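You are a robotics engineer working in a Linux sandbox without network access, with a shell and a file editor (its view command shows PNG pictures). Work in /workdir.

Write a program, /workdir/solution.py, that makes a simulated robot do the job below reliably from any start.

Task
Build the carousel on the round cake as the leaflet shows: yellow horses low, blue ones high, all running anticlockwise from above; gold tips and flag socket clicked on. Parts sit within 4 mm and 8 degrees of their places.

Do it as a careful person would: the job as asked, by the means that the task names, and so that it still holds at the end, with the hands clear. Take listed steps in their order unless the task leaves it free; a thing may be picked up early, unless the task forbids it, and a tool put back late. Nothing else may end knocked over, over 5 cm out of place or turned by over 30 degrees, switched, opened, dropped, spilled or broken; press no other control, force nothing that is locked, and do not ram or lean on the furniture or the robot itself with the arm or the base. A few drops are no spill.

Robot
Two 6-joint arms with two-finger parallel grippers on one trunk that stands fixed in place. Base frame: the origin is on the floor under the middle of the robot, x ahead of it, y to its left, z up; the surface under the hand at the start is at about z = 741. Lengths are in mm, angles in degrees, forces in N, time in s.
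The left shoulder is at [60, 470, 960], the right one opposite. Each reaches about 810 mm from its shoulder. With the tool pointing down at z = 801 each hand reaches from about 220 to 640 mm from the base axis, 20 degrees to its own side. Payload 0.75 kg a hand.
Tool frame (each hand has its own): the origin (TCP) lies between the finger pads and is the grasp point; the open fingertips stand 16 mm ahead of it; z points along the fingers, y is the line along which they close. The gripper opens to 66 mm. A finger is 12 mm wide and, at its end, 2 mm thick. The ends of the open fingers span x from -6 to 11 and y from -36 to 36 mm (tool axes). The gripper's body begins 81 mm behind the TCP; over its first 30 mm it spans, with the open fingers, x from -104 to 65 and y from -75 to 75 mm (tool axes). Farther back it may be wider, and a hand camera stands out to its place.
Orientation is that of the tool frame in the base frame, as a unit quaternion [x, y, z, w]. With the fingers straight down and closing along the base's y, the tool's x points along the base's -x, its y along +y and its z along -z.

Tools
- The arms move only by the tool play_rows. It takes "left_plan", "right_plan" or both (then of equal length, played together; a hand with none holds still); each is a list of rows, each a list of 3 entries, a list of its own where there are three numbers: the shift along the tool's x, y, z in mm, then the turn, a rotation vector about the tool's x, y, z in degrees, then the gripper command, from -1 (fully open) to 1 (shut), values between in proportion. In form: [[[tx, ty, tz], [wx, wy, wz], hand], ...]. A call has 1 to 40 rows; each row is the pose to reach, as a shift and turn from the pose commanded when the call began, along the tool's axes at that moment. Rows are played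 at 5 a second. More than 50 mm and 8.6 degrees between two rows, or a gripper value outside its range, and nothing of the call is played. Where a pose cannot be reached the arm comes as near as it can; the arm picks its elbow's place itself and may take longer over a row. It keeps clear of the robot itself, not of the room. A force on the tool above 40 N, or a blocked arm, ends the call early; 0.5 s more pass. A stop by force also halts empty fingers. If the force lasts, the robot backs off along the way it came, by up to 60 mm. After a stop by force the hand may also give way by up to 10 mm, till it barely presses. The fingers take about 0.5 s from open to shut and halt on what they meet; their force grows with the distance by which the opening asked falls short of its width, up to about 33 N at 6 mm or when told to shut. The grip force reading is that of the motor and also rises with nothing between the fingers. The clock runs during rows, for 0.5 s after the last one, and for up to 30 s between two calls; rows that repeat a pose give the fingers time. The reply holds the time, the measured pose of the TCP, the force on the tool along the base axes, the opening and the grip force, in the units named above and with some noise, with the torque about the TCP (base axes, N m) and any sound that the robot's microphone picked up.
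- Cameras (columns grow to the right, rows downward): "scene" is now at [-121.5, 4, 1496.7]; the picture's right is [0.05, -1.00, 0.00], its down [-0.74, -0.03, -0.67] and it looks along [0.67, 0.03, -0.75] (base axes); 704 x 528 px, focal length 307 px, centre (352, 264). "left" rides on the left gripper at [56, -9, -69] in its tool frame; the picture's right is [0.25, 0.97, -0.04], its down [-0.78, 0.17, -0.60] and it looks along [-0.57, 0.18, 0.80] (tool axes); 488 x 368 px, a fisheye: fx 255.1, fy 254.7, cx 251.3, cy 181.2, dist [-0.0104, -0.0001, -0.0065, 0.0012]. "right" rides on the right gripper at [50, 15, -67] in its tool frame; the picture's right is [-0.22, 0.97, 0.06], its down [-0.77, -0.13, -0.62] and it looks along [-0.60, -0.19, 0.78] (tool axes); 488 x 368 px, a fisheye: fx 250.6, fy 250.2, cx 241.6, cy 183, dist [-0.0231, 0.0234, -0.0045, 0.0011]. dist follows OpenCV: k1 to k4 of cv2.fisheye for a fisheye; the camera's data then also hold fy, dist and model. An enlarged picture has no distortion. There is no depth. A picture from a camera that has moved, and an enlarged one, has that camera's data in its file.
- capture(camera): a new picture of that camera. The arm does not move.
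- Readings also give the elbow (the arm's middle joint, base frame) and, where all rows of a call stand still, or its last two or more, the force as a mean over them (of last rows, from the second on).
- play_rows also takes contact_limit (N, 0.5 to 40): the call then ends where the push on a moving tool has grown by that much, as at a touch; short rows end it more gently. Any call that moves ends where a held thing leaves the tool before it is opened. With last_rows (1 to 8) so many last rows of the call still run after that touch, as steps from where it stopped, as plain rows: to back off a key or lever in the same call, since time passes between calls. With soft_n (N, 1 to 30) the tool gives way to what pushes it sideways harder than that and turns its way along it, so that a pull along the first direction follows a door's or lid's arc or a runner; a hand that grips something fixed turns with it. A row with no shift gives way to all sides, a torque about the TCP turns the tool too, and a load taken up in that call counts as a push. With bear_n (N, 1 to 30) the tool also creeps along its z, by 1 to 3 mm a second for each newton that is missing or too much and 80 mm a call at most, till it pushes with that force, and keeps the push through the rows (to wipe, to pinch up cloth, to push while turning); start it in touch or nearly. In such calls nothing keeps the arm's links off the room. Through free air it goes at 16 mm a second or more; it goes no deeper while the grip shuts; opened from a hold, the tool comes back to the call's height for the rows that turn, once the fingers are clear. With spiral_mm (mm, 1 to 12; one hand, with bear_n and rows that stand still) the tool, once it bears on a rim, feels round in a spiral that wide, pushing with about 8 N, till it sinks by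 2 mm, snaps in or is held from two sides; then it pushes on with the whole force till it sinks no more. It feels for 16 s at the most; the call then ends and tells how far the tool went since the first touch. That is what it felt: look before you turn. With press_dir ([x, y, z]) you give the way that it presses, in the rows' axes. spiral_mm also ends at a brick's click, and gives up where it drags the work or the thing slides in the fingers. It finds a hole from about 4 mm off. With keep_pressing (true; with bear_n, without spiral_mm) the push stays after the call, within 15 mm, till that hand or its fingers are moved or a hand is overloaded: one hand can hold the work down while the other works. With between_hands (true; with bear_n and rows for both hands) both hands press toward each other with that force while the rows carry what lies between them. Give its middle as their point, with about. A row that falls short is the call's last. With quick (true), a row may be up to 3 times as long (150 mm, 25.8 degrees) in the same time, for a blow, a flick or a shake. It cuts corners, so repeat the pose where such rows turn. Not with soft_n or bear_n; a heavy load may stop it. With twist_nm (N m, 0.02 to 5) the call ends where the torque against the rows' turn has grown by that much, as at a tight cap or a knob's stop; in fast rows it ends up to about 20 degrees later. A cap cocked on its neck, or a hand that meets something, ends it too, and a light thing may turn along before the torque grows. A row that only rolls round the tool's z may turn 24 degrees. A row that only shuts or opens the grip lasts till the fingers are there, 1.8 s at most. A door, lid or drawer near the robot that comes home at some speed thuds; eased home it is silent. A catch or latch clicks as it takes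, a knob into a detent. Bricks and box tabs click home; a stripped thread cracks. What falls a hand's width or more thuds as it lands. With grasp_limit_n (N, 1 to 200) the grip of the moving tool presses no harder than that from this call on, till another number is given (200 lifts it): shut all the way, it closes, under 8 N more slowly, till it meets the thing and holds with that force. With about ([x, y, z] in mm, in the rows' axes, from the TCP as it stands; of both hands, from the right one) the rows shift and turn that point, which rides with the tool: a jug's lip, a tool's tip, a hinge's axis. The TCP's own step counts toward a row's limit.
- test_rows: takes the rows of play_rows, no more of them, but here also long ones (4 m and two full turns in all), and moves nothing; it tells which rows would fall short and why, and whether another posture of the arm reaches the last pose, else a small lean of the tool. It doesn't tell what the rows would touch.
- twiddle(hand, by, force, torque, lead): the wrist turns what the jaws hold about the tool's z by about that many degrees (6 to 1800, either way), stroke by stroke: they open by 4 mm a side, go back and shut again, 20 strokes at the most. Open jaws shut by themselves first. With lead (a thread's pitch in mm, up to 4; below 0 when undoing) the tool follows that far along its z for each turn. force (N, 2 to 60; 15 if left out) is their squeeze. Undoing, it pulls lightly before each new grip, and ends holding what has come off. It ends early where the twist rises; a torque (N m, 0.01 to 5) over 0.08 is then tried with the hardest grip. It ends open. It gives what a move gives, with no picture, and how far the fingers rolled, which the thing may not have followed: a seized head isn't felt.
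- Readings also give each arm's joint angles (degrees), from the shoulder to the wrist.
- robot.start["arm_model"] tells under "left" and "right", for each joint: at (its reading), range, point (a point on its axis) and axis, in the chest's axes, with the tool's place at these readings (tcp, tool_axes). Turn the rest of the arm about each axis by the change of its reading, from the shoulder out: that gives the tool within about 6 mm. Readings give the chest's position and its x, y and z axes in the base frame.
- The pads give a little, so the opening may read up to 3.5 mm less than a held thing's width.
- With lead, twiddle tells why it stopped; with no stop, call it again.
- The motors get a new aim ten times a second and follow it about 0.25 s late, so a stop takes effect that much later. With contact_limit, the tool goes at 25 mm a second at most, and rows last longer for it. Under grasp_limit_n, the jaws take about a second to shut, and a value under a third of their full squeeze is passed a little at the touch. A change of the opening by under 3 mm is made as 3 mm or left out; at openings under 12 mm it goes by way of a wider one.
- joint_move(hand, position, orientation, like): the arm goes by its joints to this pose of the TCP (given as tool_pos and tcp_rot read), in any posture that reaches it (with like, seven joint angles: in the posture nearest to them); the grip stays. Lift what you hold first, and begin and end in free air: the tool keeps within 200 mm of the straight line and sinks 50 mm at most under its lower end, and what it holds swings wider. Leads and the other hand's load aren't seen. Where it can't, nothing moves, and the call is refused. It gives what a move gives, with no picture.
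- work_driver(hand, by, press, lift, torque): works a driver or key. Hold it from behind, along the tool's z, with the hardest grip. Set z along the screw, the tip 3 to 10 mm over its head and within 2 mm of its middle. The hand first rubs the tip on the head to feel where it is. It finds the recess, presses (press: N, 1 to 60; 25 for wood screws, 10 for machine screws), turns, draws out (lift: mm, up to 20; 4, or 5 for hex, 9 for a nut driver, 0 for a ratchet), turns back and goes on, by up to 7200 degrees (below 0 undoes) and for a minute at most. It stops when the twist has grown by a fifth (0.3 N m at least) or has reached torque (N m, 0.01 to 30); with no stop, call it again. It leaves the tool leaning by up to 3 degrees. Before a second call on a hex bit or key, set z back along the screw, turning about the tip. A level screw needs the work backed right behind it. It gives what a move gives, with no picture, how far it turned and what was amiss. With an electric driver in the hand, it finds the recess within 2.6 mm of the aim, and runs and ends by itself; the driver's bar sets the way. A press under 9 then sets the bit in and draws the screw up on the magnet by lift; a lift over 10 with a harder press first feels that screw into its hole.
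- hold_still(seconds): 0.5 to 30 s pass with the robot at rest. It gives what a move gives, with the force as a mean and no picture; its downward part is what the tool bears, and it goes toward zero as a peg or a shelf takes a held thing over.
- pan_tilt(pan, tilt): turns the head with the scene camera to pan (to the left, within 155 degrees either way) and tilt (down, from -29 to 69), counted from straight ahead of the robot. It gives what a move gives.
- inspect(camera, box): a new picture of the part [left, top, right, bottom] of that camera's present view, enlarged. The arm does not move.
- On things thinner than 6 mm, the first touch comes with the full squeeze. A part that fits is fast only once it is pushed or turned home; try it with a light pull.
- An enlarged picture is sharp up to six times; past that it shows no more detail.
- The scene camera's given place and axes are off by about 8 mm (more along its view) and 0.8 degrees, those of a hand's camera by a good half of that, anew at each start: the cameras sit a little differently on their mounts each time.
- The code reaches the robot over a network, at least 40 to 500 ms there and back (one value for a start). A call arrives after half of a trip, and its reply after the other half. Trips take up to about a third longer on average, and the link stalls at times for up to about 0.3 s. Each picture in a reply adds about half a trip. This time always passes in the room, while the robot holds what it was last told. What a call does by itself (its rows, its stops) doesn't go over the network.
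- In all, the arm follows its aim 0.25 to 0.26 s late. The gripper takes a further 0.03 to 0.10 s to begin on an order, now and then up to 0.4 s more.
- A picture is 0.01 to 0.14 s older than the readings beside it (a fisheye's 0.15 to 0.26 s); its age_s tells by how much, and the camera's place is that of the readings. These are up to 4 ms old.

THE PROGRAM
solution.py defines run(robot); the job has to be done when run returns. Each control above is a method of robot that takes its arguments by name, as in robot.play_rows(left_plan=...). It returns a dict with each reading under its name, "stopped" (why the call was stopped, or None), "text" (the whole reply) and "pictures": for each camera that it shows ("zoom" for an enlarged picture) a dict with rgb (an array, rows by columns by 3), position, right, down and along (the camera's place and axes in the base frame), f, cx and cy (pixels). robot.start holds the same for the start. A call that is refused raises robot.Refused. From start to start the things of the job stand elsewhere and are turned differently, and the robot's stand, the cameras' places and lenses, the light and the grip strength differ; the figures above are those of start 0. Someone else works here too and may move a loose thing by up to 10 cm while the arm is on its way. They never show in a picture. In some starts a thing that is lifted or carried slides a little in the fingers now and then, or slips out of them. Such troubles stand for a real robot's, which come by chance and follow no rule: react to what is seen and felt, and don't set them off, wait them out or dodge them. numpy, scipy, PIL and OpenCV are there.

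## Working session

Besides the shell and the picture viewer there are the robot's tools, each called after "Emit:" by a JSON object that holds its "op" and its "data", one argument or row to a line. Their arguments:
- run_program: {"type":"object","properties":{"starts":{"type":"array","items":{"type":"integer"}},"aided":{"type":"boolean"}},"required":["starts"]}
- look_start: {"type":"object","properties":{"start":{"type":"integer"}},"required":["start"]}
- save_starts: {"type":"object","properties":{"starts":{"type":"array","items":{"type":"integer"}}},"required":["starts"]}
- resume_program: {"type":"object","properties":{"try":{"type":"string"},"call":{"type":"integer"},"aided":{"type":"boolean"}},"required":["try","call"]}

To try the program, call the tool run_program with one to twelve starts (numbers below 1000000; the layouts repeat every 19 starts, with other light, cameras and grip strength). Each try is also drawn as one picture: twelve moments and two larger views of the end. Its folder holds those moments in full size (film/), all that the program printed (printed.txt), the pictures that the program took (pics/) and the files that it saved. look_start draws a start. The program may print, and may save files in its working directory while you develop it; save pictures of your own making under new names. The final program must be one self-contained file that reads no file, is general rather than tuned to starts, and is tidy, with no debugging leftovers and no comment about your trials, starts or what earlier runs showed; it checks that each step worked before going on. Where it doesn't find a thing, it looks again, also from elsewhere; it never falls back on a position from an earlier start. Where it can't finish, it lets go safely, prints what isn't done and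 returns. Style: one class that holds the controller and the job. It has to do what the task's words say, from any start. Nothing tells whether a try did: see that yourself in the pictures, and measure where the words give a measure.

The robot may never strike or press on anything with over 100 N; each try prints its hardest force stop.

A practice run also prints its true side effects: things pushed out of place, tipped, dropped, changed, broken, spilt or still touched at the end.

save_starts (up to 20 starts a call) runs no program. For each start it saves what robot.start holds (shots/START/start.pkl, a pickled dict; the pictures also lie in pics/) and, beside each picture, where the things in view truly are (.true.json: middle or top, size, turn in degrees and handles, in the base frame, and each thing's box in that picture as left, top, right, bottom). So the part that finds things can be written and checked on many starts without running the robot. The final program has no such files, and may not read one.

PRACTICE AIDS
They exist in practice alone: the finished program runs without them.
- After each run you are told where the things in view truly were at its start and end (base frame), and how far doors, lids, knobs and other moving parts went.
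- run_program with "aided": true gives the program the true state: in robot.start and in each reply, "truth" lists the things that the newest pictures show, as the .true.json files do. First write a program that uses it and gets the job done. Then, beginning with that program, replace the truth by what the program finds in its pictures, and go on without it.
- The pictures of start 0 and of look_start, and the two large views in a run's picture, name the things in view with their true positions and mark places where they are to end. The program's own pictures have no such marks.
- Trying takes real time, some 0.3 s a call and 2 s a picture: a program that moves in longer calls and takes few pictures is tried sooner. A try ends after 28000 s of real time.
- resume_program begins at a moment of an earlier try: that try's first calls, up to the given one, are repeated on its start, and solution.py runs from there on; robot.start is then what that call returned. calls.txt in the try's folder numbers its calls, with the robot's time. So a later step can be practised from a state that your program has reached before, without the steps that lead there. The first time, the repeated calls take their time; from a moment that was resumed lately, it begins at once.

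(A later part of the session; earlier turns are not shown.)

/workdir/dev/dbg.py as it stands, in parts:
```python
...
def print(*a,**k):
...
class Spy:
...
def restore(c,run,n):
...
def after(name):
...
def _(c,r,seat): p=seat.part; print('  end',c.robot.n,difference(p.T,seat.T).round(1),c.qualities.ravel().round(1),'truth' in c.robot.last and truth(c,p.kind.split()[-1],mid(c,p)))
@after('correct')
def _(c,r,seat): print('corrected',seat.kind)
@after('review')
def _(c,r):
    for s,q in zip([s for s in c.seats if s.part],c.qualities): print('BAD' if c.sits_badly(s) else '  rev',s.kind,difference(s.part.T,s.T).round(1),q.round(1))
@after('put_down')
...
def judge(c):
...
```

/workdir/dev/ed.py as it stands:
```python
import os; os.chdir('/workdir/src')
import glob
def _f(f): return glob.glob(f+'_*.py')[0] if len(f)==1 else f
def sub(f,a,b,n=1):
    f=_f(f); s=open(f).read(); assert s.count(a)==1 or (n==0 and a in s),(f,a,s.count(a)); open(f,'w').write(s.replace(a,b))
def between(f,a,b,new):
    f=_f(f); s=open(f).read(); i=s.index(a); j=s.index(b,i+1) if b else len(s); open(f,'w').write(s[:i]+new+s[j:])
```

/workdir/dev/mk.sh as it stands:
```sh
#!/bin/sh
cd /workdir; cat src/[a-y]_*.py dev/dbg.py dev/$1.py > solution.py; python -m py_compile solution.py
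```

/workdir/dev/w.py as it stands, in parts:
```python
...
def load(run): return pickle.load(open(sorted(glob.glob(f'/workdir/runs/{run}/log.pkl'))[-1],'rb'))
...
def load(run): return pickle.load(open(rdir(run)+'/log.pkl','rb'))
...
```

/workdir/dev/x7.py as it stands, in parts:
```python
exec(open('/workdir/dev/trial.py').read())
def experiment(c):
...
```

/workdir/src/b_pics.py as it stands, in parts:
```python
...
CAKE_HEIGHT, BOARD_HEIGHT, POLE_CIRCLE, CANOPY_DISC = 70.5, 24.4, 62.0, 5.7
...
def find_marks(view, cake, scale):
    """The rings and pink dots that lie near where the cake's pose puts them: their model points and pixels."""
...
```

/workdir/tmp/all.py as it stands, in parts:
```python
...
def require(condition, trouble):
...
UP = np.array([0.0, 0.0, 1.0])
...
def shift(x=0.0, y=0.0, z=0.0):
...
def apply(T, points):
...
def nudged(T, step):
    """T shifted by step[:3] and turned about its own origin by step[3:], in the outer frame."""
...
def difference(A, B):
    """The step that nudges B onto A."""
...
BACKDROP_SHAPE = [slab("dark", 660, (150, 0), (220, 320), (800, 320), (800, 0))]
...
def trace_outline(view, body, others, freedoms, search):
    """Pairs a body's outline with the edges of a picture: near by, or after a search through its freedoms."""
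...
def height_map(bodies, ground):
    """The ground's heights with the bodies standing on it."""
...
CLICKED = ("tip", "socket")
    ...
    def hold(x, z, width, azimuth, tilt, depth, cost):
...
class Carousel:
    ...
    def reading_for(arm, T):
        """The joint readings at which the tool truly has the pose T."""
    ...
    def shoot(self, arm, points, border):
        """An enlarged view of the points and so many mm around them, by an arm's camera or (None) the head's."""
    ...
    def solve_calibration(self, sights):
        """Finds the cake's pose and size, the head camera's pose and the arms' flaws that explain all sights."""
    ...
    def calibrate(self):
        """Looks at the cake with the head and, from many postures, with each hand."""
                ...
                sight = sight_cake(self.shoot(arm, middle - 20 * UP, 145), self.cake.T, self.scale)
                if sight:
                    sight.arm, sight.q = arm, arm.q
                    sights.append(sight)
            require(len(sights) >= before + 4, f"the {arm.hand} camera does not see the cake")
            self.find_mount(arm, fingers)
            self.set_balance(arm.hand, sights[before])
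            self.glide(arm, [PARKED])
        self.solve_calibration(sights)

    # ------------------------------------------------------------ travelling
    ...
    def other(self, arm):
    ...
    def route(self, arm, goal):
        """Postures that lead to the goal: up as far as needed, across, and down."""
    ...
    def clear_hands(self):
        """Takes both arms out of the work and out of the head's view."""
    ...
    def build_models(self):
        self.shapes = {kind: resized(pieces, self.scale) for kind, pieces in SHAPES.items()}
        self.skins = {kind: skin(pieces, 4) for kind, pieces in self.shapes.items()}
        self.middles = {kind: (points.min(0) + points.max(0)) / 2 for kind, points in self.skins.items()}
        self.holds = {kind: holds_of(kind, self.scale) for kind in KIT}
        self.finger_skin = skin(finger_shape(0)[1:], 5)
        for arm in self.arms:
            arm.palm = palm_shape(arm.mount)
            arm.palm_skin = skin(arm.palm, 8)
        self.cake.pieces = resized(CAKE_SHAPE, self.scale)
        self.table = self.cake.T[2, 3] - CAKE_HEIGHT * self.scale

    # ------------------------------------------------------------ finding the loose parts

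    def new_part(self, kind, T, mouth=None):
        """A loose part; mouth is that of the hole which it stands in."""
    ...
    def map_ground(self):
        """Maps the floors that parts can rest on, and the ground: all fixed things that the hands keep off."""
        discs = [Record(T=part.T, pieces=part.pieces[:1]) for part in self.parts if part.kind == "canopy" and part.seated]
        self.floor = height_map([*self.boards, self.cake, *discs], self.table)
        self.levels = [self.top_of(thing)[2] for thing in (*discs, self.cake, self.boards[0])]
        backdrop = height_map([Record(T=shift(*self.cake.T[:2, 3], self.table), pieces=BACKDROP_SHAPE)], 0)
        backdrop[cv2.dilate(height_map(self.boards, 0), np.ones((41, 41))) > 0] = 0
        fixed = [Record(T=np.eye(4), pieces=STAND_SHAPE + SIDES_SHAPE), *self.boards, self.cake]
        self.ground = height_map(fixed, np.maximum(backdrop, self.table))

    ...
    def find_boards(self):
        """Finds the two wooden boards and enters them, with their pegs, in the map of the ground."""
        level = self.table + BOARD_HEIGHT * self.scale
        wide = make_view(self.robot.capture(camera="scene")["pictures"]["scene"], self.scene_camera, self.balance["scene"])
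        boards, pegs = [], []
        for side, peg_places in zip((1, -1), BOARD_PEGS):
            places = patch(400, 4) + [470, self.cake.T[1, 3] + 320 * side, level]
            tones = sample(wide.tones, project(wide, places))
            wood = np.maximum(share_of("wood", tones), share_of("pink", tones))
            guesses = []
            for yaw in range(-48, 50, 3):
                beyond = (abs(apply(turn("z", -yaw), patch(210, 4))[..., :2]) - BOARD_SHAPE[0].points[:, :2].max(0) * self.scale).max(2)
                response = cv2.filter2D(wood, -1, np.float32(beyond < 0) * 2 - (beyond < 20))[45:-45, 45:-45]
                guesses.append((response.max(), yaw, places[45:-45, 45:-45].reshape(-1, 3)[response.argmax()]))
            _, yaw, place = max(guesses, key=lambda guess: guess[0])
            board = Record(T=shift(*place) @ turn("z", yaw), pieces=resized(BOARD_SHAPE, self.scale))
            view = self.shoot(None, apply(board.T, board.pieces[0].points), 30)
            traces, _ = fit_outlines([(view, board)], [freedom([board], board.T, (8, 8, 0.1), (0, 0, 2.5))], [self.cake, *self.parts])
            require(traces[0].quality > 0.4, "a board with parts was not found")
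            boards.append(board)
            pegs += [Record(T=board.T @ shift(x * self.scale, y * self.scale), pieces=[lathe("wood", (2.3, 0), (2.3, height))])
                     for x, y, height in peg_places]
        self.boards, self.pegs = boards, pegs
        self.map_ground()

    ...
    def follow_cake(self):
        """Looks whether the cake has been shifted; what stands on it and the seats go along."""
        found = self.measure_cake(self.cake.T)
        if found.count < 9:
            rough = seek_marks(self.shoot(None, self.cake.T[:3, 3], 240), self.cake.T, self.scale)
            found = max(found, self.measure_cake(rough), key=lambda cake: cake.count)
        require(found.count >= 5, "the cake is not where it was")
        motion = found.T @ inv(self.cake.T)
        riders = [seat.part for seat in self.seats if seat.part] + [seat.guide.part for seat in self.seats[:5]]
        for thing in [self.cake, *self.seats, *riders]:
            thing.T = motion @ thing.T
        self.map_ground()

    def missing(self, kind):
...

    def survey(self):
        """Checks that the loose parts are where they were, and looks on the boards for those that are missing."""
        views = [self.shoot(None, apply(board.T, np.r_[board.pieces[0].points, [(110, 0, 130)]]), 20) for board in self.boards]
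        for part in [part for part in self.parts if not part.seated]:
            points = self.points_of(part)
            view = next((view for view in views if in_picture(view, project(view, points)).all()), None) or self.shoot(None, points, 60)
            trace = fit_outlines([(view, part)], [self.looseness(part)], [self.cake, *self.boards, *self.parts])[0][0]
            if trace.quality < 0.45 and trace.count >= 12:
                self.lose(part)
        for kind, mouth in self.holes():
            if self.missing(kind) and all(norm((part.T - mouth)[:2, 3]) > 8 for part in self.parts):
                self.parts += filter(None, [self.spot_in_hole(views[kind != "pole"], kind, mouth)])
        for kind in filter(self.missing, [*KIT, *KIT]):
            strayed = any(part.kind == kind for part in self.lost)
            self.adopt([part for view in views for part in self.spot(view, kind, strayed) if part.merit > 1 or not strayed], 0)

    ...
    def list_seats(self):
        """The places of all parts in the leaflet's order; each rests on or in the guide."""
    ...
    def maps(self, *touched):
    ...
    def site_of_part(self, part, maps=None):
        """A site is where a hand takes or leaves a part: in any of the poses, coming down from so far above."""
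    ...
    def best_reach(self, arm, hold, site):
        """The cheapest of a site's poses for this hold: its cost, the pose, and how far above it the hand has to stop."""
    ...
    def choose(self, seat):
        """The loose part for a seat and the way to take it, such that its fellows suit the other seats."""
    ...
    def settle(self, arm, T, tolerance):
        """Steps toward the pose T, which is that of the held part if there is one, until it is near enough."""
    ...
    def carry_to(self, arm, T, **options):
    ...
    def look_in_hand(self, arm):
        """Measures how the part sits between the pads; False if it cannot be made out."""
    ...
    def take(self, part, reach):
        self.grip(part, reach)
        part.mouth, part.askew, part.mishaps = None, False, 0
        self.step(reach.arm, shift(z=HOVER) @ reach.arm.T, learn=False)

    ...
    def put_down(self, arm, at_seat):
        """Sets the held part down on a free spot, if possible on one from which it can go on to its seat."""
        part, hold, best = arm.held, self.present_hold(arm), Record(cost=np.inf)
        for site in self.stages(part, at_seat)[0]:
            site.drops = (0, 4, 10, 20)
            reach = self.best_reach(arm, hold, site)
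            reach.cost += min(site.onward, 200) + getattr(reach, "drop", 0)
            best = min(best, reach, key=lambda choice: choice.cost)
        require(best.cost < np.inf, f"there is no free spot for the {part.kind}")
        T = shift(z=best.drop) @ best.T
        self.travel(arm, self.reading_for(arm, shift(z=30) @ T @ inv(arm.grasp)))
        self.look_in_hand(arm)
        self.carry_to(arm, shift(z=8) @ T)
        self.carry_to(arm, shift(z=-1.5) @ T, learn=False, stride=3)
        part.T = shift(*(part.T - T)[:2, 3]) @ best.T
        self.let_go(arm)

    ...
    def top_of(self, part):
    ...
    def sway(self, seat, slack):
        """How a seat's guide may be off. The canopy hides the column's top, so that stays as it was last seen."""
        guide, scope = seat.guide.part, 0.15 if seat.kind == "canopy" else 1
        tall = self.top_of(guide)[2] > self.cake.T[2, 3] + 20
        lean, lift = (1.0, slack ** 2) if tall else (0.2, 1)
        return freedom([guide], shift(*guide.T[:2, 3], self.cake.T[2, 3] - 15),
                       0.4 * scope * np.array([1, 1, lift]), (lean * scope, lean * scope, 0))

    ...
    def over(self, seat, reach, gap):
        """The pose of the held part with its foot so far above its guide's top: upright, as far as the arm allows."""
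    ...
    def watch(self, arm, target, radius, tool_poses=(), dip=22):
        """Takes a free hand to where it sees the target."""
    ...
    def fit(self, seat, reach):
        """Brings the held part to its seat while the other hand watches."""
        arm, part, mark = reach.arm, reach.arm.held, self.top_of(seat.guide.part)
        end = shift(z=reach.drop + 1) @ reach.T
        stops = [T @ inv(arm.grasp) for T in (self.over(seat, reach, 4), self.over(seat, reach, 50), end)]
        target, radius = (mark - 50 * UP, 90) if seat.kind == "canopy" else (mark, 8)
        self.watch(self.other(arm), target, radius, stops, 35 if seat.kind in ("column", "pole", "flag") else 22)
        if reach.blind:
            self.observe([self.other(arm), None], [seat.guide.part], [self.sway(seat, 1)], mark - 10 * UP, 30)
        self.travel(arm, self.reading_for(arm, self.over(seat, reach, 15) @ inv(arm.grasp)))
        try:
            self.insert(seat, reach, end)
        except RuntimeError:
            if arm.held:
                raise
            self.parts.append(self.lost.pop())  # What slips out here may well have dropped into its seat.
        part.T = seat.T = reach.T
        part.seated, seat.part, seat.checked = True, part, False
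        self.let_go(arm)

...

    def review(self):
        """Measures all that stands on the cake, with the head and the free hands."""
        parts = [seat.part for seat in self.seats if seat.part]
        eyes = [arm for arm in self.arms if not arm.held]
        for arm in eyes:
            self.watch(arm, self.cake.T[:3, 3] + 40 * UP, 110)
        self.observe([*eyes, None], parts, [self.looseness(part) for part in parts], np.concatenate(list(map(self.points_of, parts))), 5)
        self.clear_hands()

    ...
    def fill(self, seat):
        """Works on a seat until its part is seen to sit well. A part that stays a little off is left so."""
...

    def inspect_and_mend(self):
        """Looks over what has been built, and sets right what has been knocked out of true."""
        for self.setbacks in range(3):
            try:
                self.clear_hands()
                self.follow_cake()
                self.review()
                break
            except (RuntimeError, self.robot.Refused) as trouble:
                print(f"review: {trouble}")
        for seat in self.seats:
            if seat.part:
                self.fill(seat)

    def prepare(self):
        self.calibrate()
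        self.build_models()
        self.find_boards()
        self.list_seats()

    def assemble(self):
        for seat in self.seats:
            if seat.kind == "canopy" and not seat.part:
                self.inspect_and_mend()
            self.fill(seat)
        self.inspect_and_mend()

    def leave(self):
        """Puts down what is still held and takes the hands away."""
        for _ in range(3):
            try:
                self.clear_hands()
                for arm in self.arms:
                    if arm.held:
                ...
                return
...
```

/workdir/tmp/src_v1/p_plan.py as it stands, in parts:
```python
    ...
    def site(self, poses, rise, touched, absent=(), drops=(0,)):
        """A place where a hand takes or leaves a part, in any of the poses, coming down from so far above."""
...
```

```bash
cd /workdir/dev; cat > e1.py <<'EOF'
from ed import *
sub('o','if found.count < 9:','if found.count < 7:')
# calibration: the cake must have stayed put
sub('m','''        self.solve_calibration(sights)
''','''        still_there = find_marks(self.shoot(None, middle - 10 * UP, 150), sights[0].cake, self.scale)[0]
        require(len(still_there) >= 0.7 * len(sights[0].points), "the cake was moved while it was measured")
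        self.solve_calibration(sights)
''')
sub('q','''    def prepare(self):
        self.calibrate()
        self.build_models()
        self.find_boards()
        self.list_seats()
''','''    def prepare(self):
        for _ in range(3):
            try:
                self.calibrate()
                self.build_models()
                self.find_boards()
                self.list_seats()
                return
            except (RuntimeError, self.robot.Refused) as trouble:
                print(f"looking round: {trouble}")
        raise RuntimeError("the table could not be made out")
''')
# the backdrop stays where it was
sub('o','''backdrop = height_map([Record(T=shift(*self.cake.T[:2, 3], self.table), pieces=BACKDROP_SHAPE)], 0)
        backdrop[cv2.dilate(height_map(self.boards, 0), np.ones((41, 41))) > 0] = 0''','''backdrop = height_map([self.backdrop], 0)
        backdrop[cv2.dilate(height_map([*self.boards, self.cake], 0), np.ones((41, 41))) > 0] = 0''')
sub('n','''        self.table = self.cake.T[2, 3] - CAKE_HEIGHT * self.scale
''','''        self.table = self.cake.T[2, 3] - CAKE_HEIGHT * self.scale
        self.backdrop = Record(T=shift(*self.cake.T[:2, 3], self.table), pieces=BACKDROP_SHAPE)
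''')
# boards
sub('o','''            require(traces[0].quality > 0.4, "a board with parts was not found")
''','''            board.quality = traces[0].quality
            require(board.quality > 0.4, "a board with parts was not found")
''')
sub('o','''    def survey(self):
        """Checks that the loose parts are where they were, and looks on the boards for those that are missing."""
        views = [self.shoot(None, apply(board.T, np.r_[board.pieces[0].points, [(110, 0, 130)]]), 20) for board in self.boards]
''','''    def view_boards(self):
        return [self.shoot(None, apply(board.T, np.r_[board.pieces[0].points, [(110, 0, 130)]]), 20) for board in self.boards]

    def survey(self):
        """Checks that the boards and the loose parts are where they were, and looks there for those that are missing."""
        views = self.view_boards()
        if any(trace_outline(view, board, [self.cake, *self.parts], [], False).quality < 0.7 * board.quality
               for view, board in zip(views, self.boards)):
            self.find_boards()
            views = self.view_boards()
''')
# sway
sub('q','''        """How a seat's guide may be off. The canopy hides the column's top, so that stays as it was last seen."""
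        guide, scope = seat.guide.part, 0.15 if seat.kind == "canopy" else 1
''','''        """How a seat's guide may be off. One that is nearly all covered stays as it was last seen."""
        guide = seat.guide.part
        capped = any(arm.held and norm(arm.held.T[:3, 3] + 5 * UP - self.top_of(guide)) < 6 for arm in self.arms)
        scope = 0.15 if seat.kind == "canopy" else 0.3 if capped and seat.kind in CLICKED else 1
''')
# second try at a way
sub('q','''        self.watch(self.other(arm), target, radius, stops, 35 if seat.kind in ("column", "pole", "flag") else 22)
''','''        for _ in range(2):
            self.watch(self.other(arm), target, radius, stops, 35 if seat.kind in ("column", "pole", "flag") else 22)
            if self.route(arm, self.reading_for(arm, self.over(seat, reach, 15) @ inv(arm.grasp))):
                break
            self.clear_hands()
''')
# review by storeys
sub('q','''    def review(self):
        """Measures all that stands on the cake, with the head and the free hands."""
        parts = [seat.part for seat in self.seats if seat.part]
''','''    def review(self, seats):
        """Measures the parts in these seats, with the head and the free hands."""
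        parts = [seat.part for seat in seats]
''')
sub('q','def inspect_and_mend(self):','def inspect_and_mend(self, seats):')
sub('q','                self.review()\n','                self.review(seats)\n')
sub('q','''        for seat in self.seats:
            if seat.part:
                self.fill(seat)

''','''        for seat in seats:
            self.fill(seat)

''')
between('q','    def assemble(self):','    def leave(','''    def assemble(self):
        """Builds up to the canopy and then on from there; the lower storey is looked over while it can still be reached."""
        split = [seat.kind for seat in self.seats].index("canopy")
        for storey in (self.seats[:split], self.seats[split:]):
            for seat in storey:
                self.fill(seat)
            self.inspect_and_mend(storey)

''')
# back where it came from
sub('q','''        part.mouth, part.askew, part.mishaps = None, False, 0
''','''        part.mouth, part.askew, part.mishaps, part.origin = None, False, 0, nudged(part.T, -reach.arm.bias)
''')
sub('q','''        """Sets the held part down on a free spot, if possible on one from which it can go on to its seat."""
''','''        """Sets the held part down: best on a spot from which it can go on to its seat, at worst where it was taken."""
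''')
sub('q','''        require(best.cost < np.inf, f"there is no free spot''','''        if best.cost == np.inf:
            best = self.best_reach(arm, hold, self.site_of_part(self.new_part(part.kind, part.origin), self.maps(part)))
        require(best.cost < np.inf, f"there is no free spot''')
import os; os.chdir('/workdir/dev')
sub('dbg.py','''def _(c,r):
    for s,q in zip([s for s in c.seats if s.part],c.qualities)''','''def _(c,r,seats):
    for s,q in zip(seats,c.qualities)''')
sub('dbg.py',"@after('correct')","""@after('find_boards')
def _(c,r): print(' boards' if not c.seats else 'BOARDS',c.robot.n,[(b.T[:2,3].round(),round(b.quality,2)) for b in c.boards])
@after('view_boards')
def _(c,r): print('  vb',[round(trace_outline(v,b,[c.cake,*c.parts],[],False).quality/b.quality,2) for v,b in zip(r,c.boards)])
@after('measure_cake')
def _(c,r,rough):
    if r.count<7 or rough is not c.cake.T: print('cake',r.count,difference(r.T,c.cake.T).round(1))
@after('correct')""")
EOF
python e1.py; cat x9.py; grep -n "cake" ../runs/033_start117/notes.txt | head -3; sed -n 1,14p ../runs/033_start117/debug.txt | cut -c1-160; grep -n -A14 "== .* socket" ../runs/033_start106/debug.txt | head -24 | cut -c1-150
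```

```text
def experiment(c):
    c.clicked=False; restore(c,'024_start27',347); Spy.log=1
    go(c,c.seats[13:])
2:137 column: the cake is not where it was
3:142 column: the cake is not where it was
4:147 column: the cake is not where it was
 mount left 0.97 [ 0.1  0.8  0.7 -0.3 -0.   0. ] cpu 1.9
 mount right 0.97 [ 7.2 -4.2 -9.6  0.1  0.2 -0.3] cpu 2.9
 calib 21 1.0459983278937672 [array([ 0.4,  0. , -0.1]), array([ 0.4, -0. ,  0. ])] {'scene': array([0.94, 1.  , 1.02]), 'right': array([0.87, 1.  , 1.08]), 'le
CHECKPOINT ready 105 162.7
== 112 column right cost 1.5 tilt 38 at [ 368. -214.  752.] cpu 0.9
  p 115 [ 367.8 -213.3  751.6] [-0.2 -0.2  0.3 -0.   0.  -0. ] [0.94]
  p 119 [ 367.7 -213.5  751.9] [-0.3  0.  -1.8 -0.   0.  -0. ] [0.95]
 took 123 26.8 [ 3.6  0.1 -0.9 -0.2 -2.   0.5] [0.95]
column: the column could not be made out over its place
 took 132 26.8 [ 2.8 -0.3  0.5  0.5 -1.8  1.3] [0.96]
column: the cake is not where it was
 took 138 26.8 [ 3.6  0.2 -0.8  0.5 -2.   1.1] [0.98]
column: the cake is not where it was
 took 143 26.8 [ 3.8  0.2 -0.9  0.4 -2.1  0.8] [0.99]
211:== 945 socket right cost 1.6 tilt 38 at [ 336. -338.  771.] cpu 0.7
212-  p 948 [ 336.  -338.9  770.5] [-0.2  0.5 -0.1  0.   0.1  0. ] [1.]
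213-  p 952 [ 336.2 -339.1  770.5] [-0.3  0.5  0.2  0.   0.1  0.1] [0.89]
214- took 956 15.7 [-0.5 -0.1 -0.3 -0.6  1.  -0.4] [0.85]
215-  j 961 [ 1.  -0.  19.4] [-0.9 -0.6] [0.9 1.  1.  1. ] [-0.4 -0.  -0.5 -0.8  0.5 -0.9]
216-  j 966 [-0.  -0.5  5.7] [-0.8 -0.2] [0.8 1.  1.  1. ] [-0.4  0.  -0.4 -0.5  0.8 -0.8]
217-  j 969 [ 8.2  3.7 -5.4] [-1.2 -0.4] [0.8 1.  0.  0.7] [-0.4 -0.  -0.4 -0.4  0.6 -0.9]
218-  j 974 [ 7.1 -8.   2.1] [-1.4  0.1] [0.9 1.  0.7 0.5] [-0.4  0.  -0.6 -1.2  0.6 -1.4]
219-  j 977 [-0.3 -1.1  7.1] [-0.8 -0.2] [0.9 1.  0.7 0.5] [-0.6 -0.2 -0.3 -1.9  1.1 -1.4]
220-  j 981 [0.8 0.3 5.6] [-1.  -0.6] [0.9 1.  0.7 0.5] [-0.6 -0.2 -0.3 -2.4  1.  -1.8]
221-  j 984 [-6.   3.  -5.5] [-1.4 -0.2] [0.9 1.  0.  0.7] [-0.5 -0.1 -0.3 -1.8  1.  -1.8]
222-  j 987 [ 4.3 -0.1  8.6] [-1.5 -0.1] [0.9 1.  0.2 0.6] [-0.5 -0.1 -0.3 -1.8  0.9 -1.9]
223-  j 991 [-1.2 -2.7  1.9] [-1.3  0.1] [0.9 1.  0.8 0.5] [-0.6 -0.1 -0.2 -2.1  1.  -2.1]
224-  j 994 [-1.3 -0.1  6.8] [-1.6  0.3] [0.9 1.  0.7 0.5] [-0.5 -0.1 -0.2 -2.1  0.9 -2.3]
225-  j 997 [-6.  -0.5 -5.4] [-1.7  0.2] [0.9 1.  0.  0.7] [-0.5 -0.1 -0.3 -1.8  0.9 -2.1]
--
239:== 1052 socket right cost 5.9 tilt 60 at [ 253. -142.  759.] cpu 0.5
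240-  p 1055 [ 253.3 -142.   758.6] [-0.1  0.3  1.2  0.1  0.1 -0. ] [0.99]
241-  p 1059 [ 253.2 -141.8  758.5] [-0.1  0.2  2.8  0.2  0.2  0. ] [0.98]
242- took 1063 15.7 [-0.5 -0.2  0.1 -0.6  1.4  0.3] [0.95]
243-  j 1067 [ 7.3 -0.4 19.5] [-1.7  0.4] [0.9 1.  1.  1. ] [-0.1 -0.2 -0.9 -0.5  0.1 -0.1]
244-  j 1071 [-0.6  0.2  5.7] [-1.6  0.3] [0.9 1.  1.  1. ] [-0.1 -0.2 -0.8 -1.   0.  -0.4]
245-  j 1074 [ 0.2  0.2 -6. ] [-1.5  0.1] [0.9 1.  1.  0. ] [-0.1 -0.2 -1.  -1.2 -0.1 -0.5]
246-  SOUND 1080 heard: snap
```

```bash
cd /workdir/dev; cat > x9.py <<'EOF'
def experiment(c):
    c.clicked=False; restore(c,'033_start117',105); Spy.log=1; c.robot.n=132
    c.backdrop = Record(T=shift(*c.cake.T[:2, 3], c.table), pieces=BACKDROP_SHAPE)
    for b in c.boards: b.quality=.8
    L=[k for t,k in pickle.load(open('/workdir/runs/033_start117/log.pkl','rb')) if t=='play' and k['n']<=132]
    for a in c.arms: a.command=[k for k in L if k['h']==a.hand][-1]['cmd'][-1]
    a=c.arms[1]; a.grip=1.0; a.hold=[h for h in c.holds['column'] if h.tilt==38][0]; a.grasp=inv(a.hold.T); a.least_opening=20
    a.held=c.new_part('column',a.T@a.grasp); a.held.mishaps=0; a.held.origin=shift(367.7,-213.5,753); c.parts=[a.held]
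    for s in c.seats[:2]: c.fill(s)
    # give-up test: take a pole, then leave
    c.clear_hands(); c.survey(); c.take(*c.choose(c.seats[2])); c.stages=lambda *a:([],0); c.leave(); c.survey(); print('missing',c.missing('pole'))
    del c.stages
    c.fill(c.seats[2]); c.leave(); judge(c)
EOF
sh mk.sh x9
```

```text
(no output)
```

Emit:
{"op": "resume_program", "data": {
  "try": "033_start117",
  "call": 132,
  "aided": true
}}

```text
start 117: the program ran to its end; ended at 504 s after 145 calls; force stops 0; side effects: none; picture: runs/034_start117/film.png
truly, at the start (base frame, mm): round mint cake middle [437.0, 11.0, 784.0], turned -3.0 degrees; striped column middle [370.0, -214.0, 844.0], turned -46.0 degrees; carousel pole middle [672.0, 326.0, 824.0], turned -115.0 degrees; short spacer middle [587.0, 299.0, 776.0], turned 50.0 degrees; sugar horse middle [462.0, 373.0, 793.0], turned -103.0 degrees; carousel pole middle [645.0, 268.0, 824.0], turned -116.0 degrees; tall spacer middle [619.0, 350.0, 786.0], turned 10.0 degrees; sugar horse middle [519.0, 385.0, 793.0], turned -147.0 degrees; carousel pole middle [618.0, 219.0, 824.0], turned -147.0 degrees; short spacer middle [530.0, 265.0, 776.0], turned -104.0 degrees; sugar horse middle [473.0, 276.0, 793.0], turned -146.0 degrees; carousel pole middle [590.0, 166.0, 824.0], turned -115.0 degrees; tall spacer middle [521.0, 178.0, 786.0], turned 6.0 degrees; sugar horse middle [411.0, 258.0, 793.0], turned -43.0 degrees; carousel canopy middle [469.0, -315.0, 791.0], turned 147.0 degrees; sugar flag middle [345.0, -386.0, 777.0], turned -83.0 degrees
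truly, at the end (base frame, mm): round mint cake middle [405.0, 52.0, 784.0], turned -3.0 degrees; striped column middle [404.0, 52.0, 878.0], turned 54.0 degrees; carousel pole middle [448.0, 4.0, 858.0], turned -179.0 degrees; short spacer middle [587.0, 299.0, 776.0], turned 50.0 degrees; sugar horse middle [462.0, 373.0, 793.0], turned -103.0 degrees; carousel pole middle [645.0, 268.0, 824.0], turned -116.0 degrees; tall spacer middle [619.0, 350.0, 786.0], turned 10.0 degrees; sugar horse middle [519.0, 385.0, 793.0], turned -147.0 degrees; carousel pole middle [357.0, 9.0, 858.0], turned -168.0 degrees; short spacer middle [530.0, 265.0, 776.0], turned -104.0 degrees; sugar horse middle [473.0, 276.0, 793.0], turned -146.0 degrees; carousel pole middle [672.0, 160.0, 746.0], turned 135.0 degrees; tall spacer middle [521.0, 178.0, 786.0], turned 6.0 degrees; sugar horse middle [411.0, 258.0, 793.0], turned -43.0 degrees; carousel canopy middle [469.0, -315.0, 791.0], turned 147.0 degrees; sugar flag middle [345.0, -386.0, 777.0], turned -83.0 degrees
6 notes
```

```bash
cd /workdir/runs/034_start117; cut -c1-150 debug.txt | grep -v "  j "; ls film | head -20
```

```text
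replay differs [np.float64(468.2), np.float64(541.48)]
 took 133 26.8 [ 2.3 -0.4  1.  -0.4 -1.6  0.1] [0.96]
cake 1 [-2.6 -2.7  0.   0.   0.  -1.7]
cake 12 [-31.5  41.    0.    0.    0.    0.1]
 took 141 26.8 [ 3.4  0.2 -0.6 -0.2 -1.8  0.2] [0.99]
  end 162 [ 0.9 -0.5 -0.5  0.  -0.2 -0. ] [1. 1.] ([404.0, 52.0, 878.0], 0, 54.0, [783.0, 972.0])
CHECKPOINT column 162 256.0
  vb [np.float64(1.16), np.float64(0.85)]
== 169 pole left cost 1.7 tilt 50 at [670. 321. 752.] cpu 5.4
  p 172 [669.3 321.1 751.6] [-0.2 -0.2  0.5 -0.   0.  -0. ] [1.]
  p 176 [669.9 321.3 751.7] [-0.6 -0.4 -0.  -0.1  0.  -0. ] [0.97]
 took 181 4.5 [ 1.8  0.2 -0.2  0.2 -1.   0. ] [1.]
  end 203 [-0.3 -0.1 -0.4 -0.5  0.8 -0. ] [1.  0.9] ([449.0, 4.0, 858.0], 1, -179.0, [783.0, 933.0])
CHECKPOINT pole 203 347.4
  vb [np.float64(1.24), np.float64(0.86)]
== 210 pole left cost 1.6 tilt 44 at [592. 160. 752.] cpu 4.3
  p 213 [593.3 160.1 751.7] [-0.5  0.  -0.4 -0.   0.1 -0. ] [1.]
  p 217 [593.6 160.3 751.6] [-0.8 -0.2  0.1 -0.   0.1 -0. ] [1.]
 took 225 4.8 [ 1.2  0.   0.7 -0.7 -5.8  0.8] [1.]
  down 229 [588. 164. 918.]
  vb [np.float64(1.24), np.float64(0.86)]
lose pole [609. 161. 751.] survey
spot pole [620. 104. 749.] up 0.0 like 0.61 q 1.00 merit 1.11
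  cand pole [726. 209. 749.] up 0.0 like 0.61 q 1.00 merit 1.11
missing 0
  vb [np.float64(1.24), np.float64(0.86)]
== 237 pole left cost 1.6 tilt 38 at [618. 214. 752.] cpu 5.2
  p 240 [618.6 213.9 751.7] [-0.4 -0.   0.  -0.   0.1 -0. ] [1.]
  p 244 [618.3 213.8 751.6] [-0.7 -0.1  0.4 -0.   0.1 -0. ] [1.]
 took 249 4.8 [ 1.   0.4 -1.5 -0.2 -4.1  0.4] [0.98]
  end 271 [-0.3 -0.1 -0.6  0.1  0.4  0. ] [1.  0.8] ([357.0, 9.0, 858.0], 1, -168.0, [783.0, 933.0])
CHECKPOINT pole 271 485.1
 JUDGE colu r1 a-42 z94 t0 | pole r64 a-0 z74 t0 | pole r64 a-0 z74 t1
00_0s.png
01_25s.png
02_51s.png
03_79s.png
04_101s.png
05_128s.png
06_152s.png
07_193s.png
08_250s.png
09_329s.png
10_413s.png
11_504s.png
```

```bash
cd /workdir/dev; cat > e1.py <<'EOF'
from ed import *
sub('q','''            best = self.best_reach(arm, hold, self.site_of_part(self.new_part(part.kind, part.origin), self.maps(part)))
''','''            site = self.site_of_part(self.new_part(part.kind, part.origin), self.maps(part))
            site.poses = [part.origin]
            best = self.best_reach(arm, hold, site)
''')
sub('q','''        self.look_in_hand(arm)
        self.carry_to(arm, shift(z=8) @ T)
''','''        self.look_in_hand(arm)
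        self.settle(arm, shift(z=24) @ T, (1, 1, 5))
        self.carry_to(arm, shift(z=8) @ T, learn=False, stride=4)
''')
import os; os.chdir('/workdir/dev')
sub('dbg.py',"[round(trace_outline(v,b,[c.cake,*c.parts],[],False).quality/b.quality,2) for","*[round(trace_outline(v,b,[c.cake,*c.parts],[],False).quality/b.quality,2) for")
EOF
python e1.py; sh mk.sh xa
```

```text
(no output)
```

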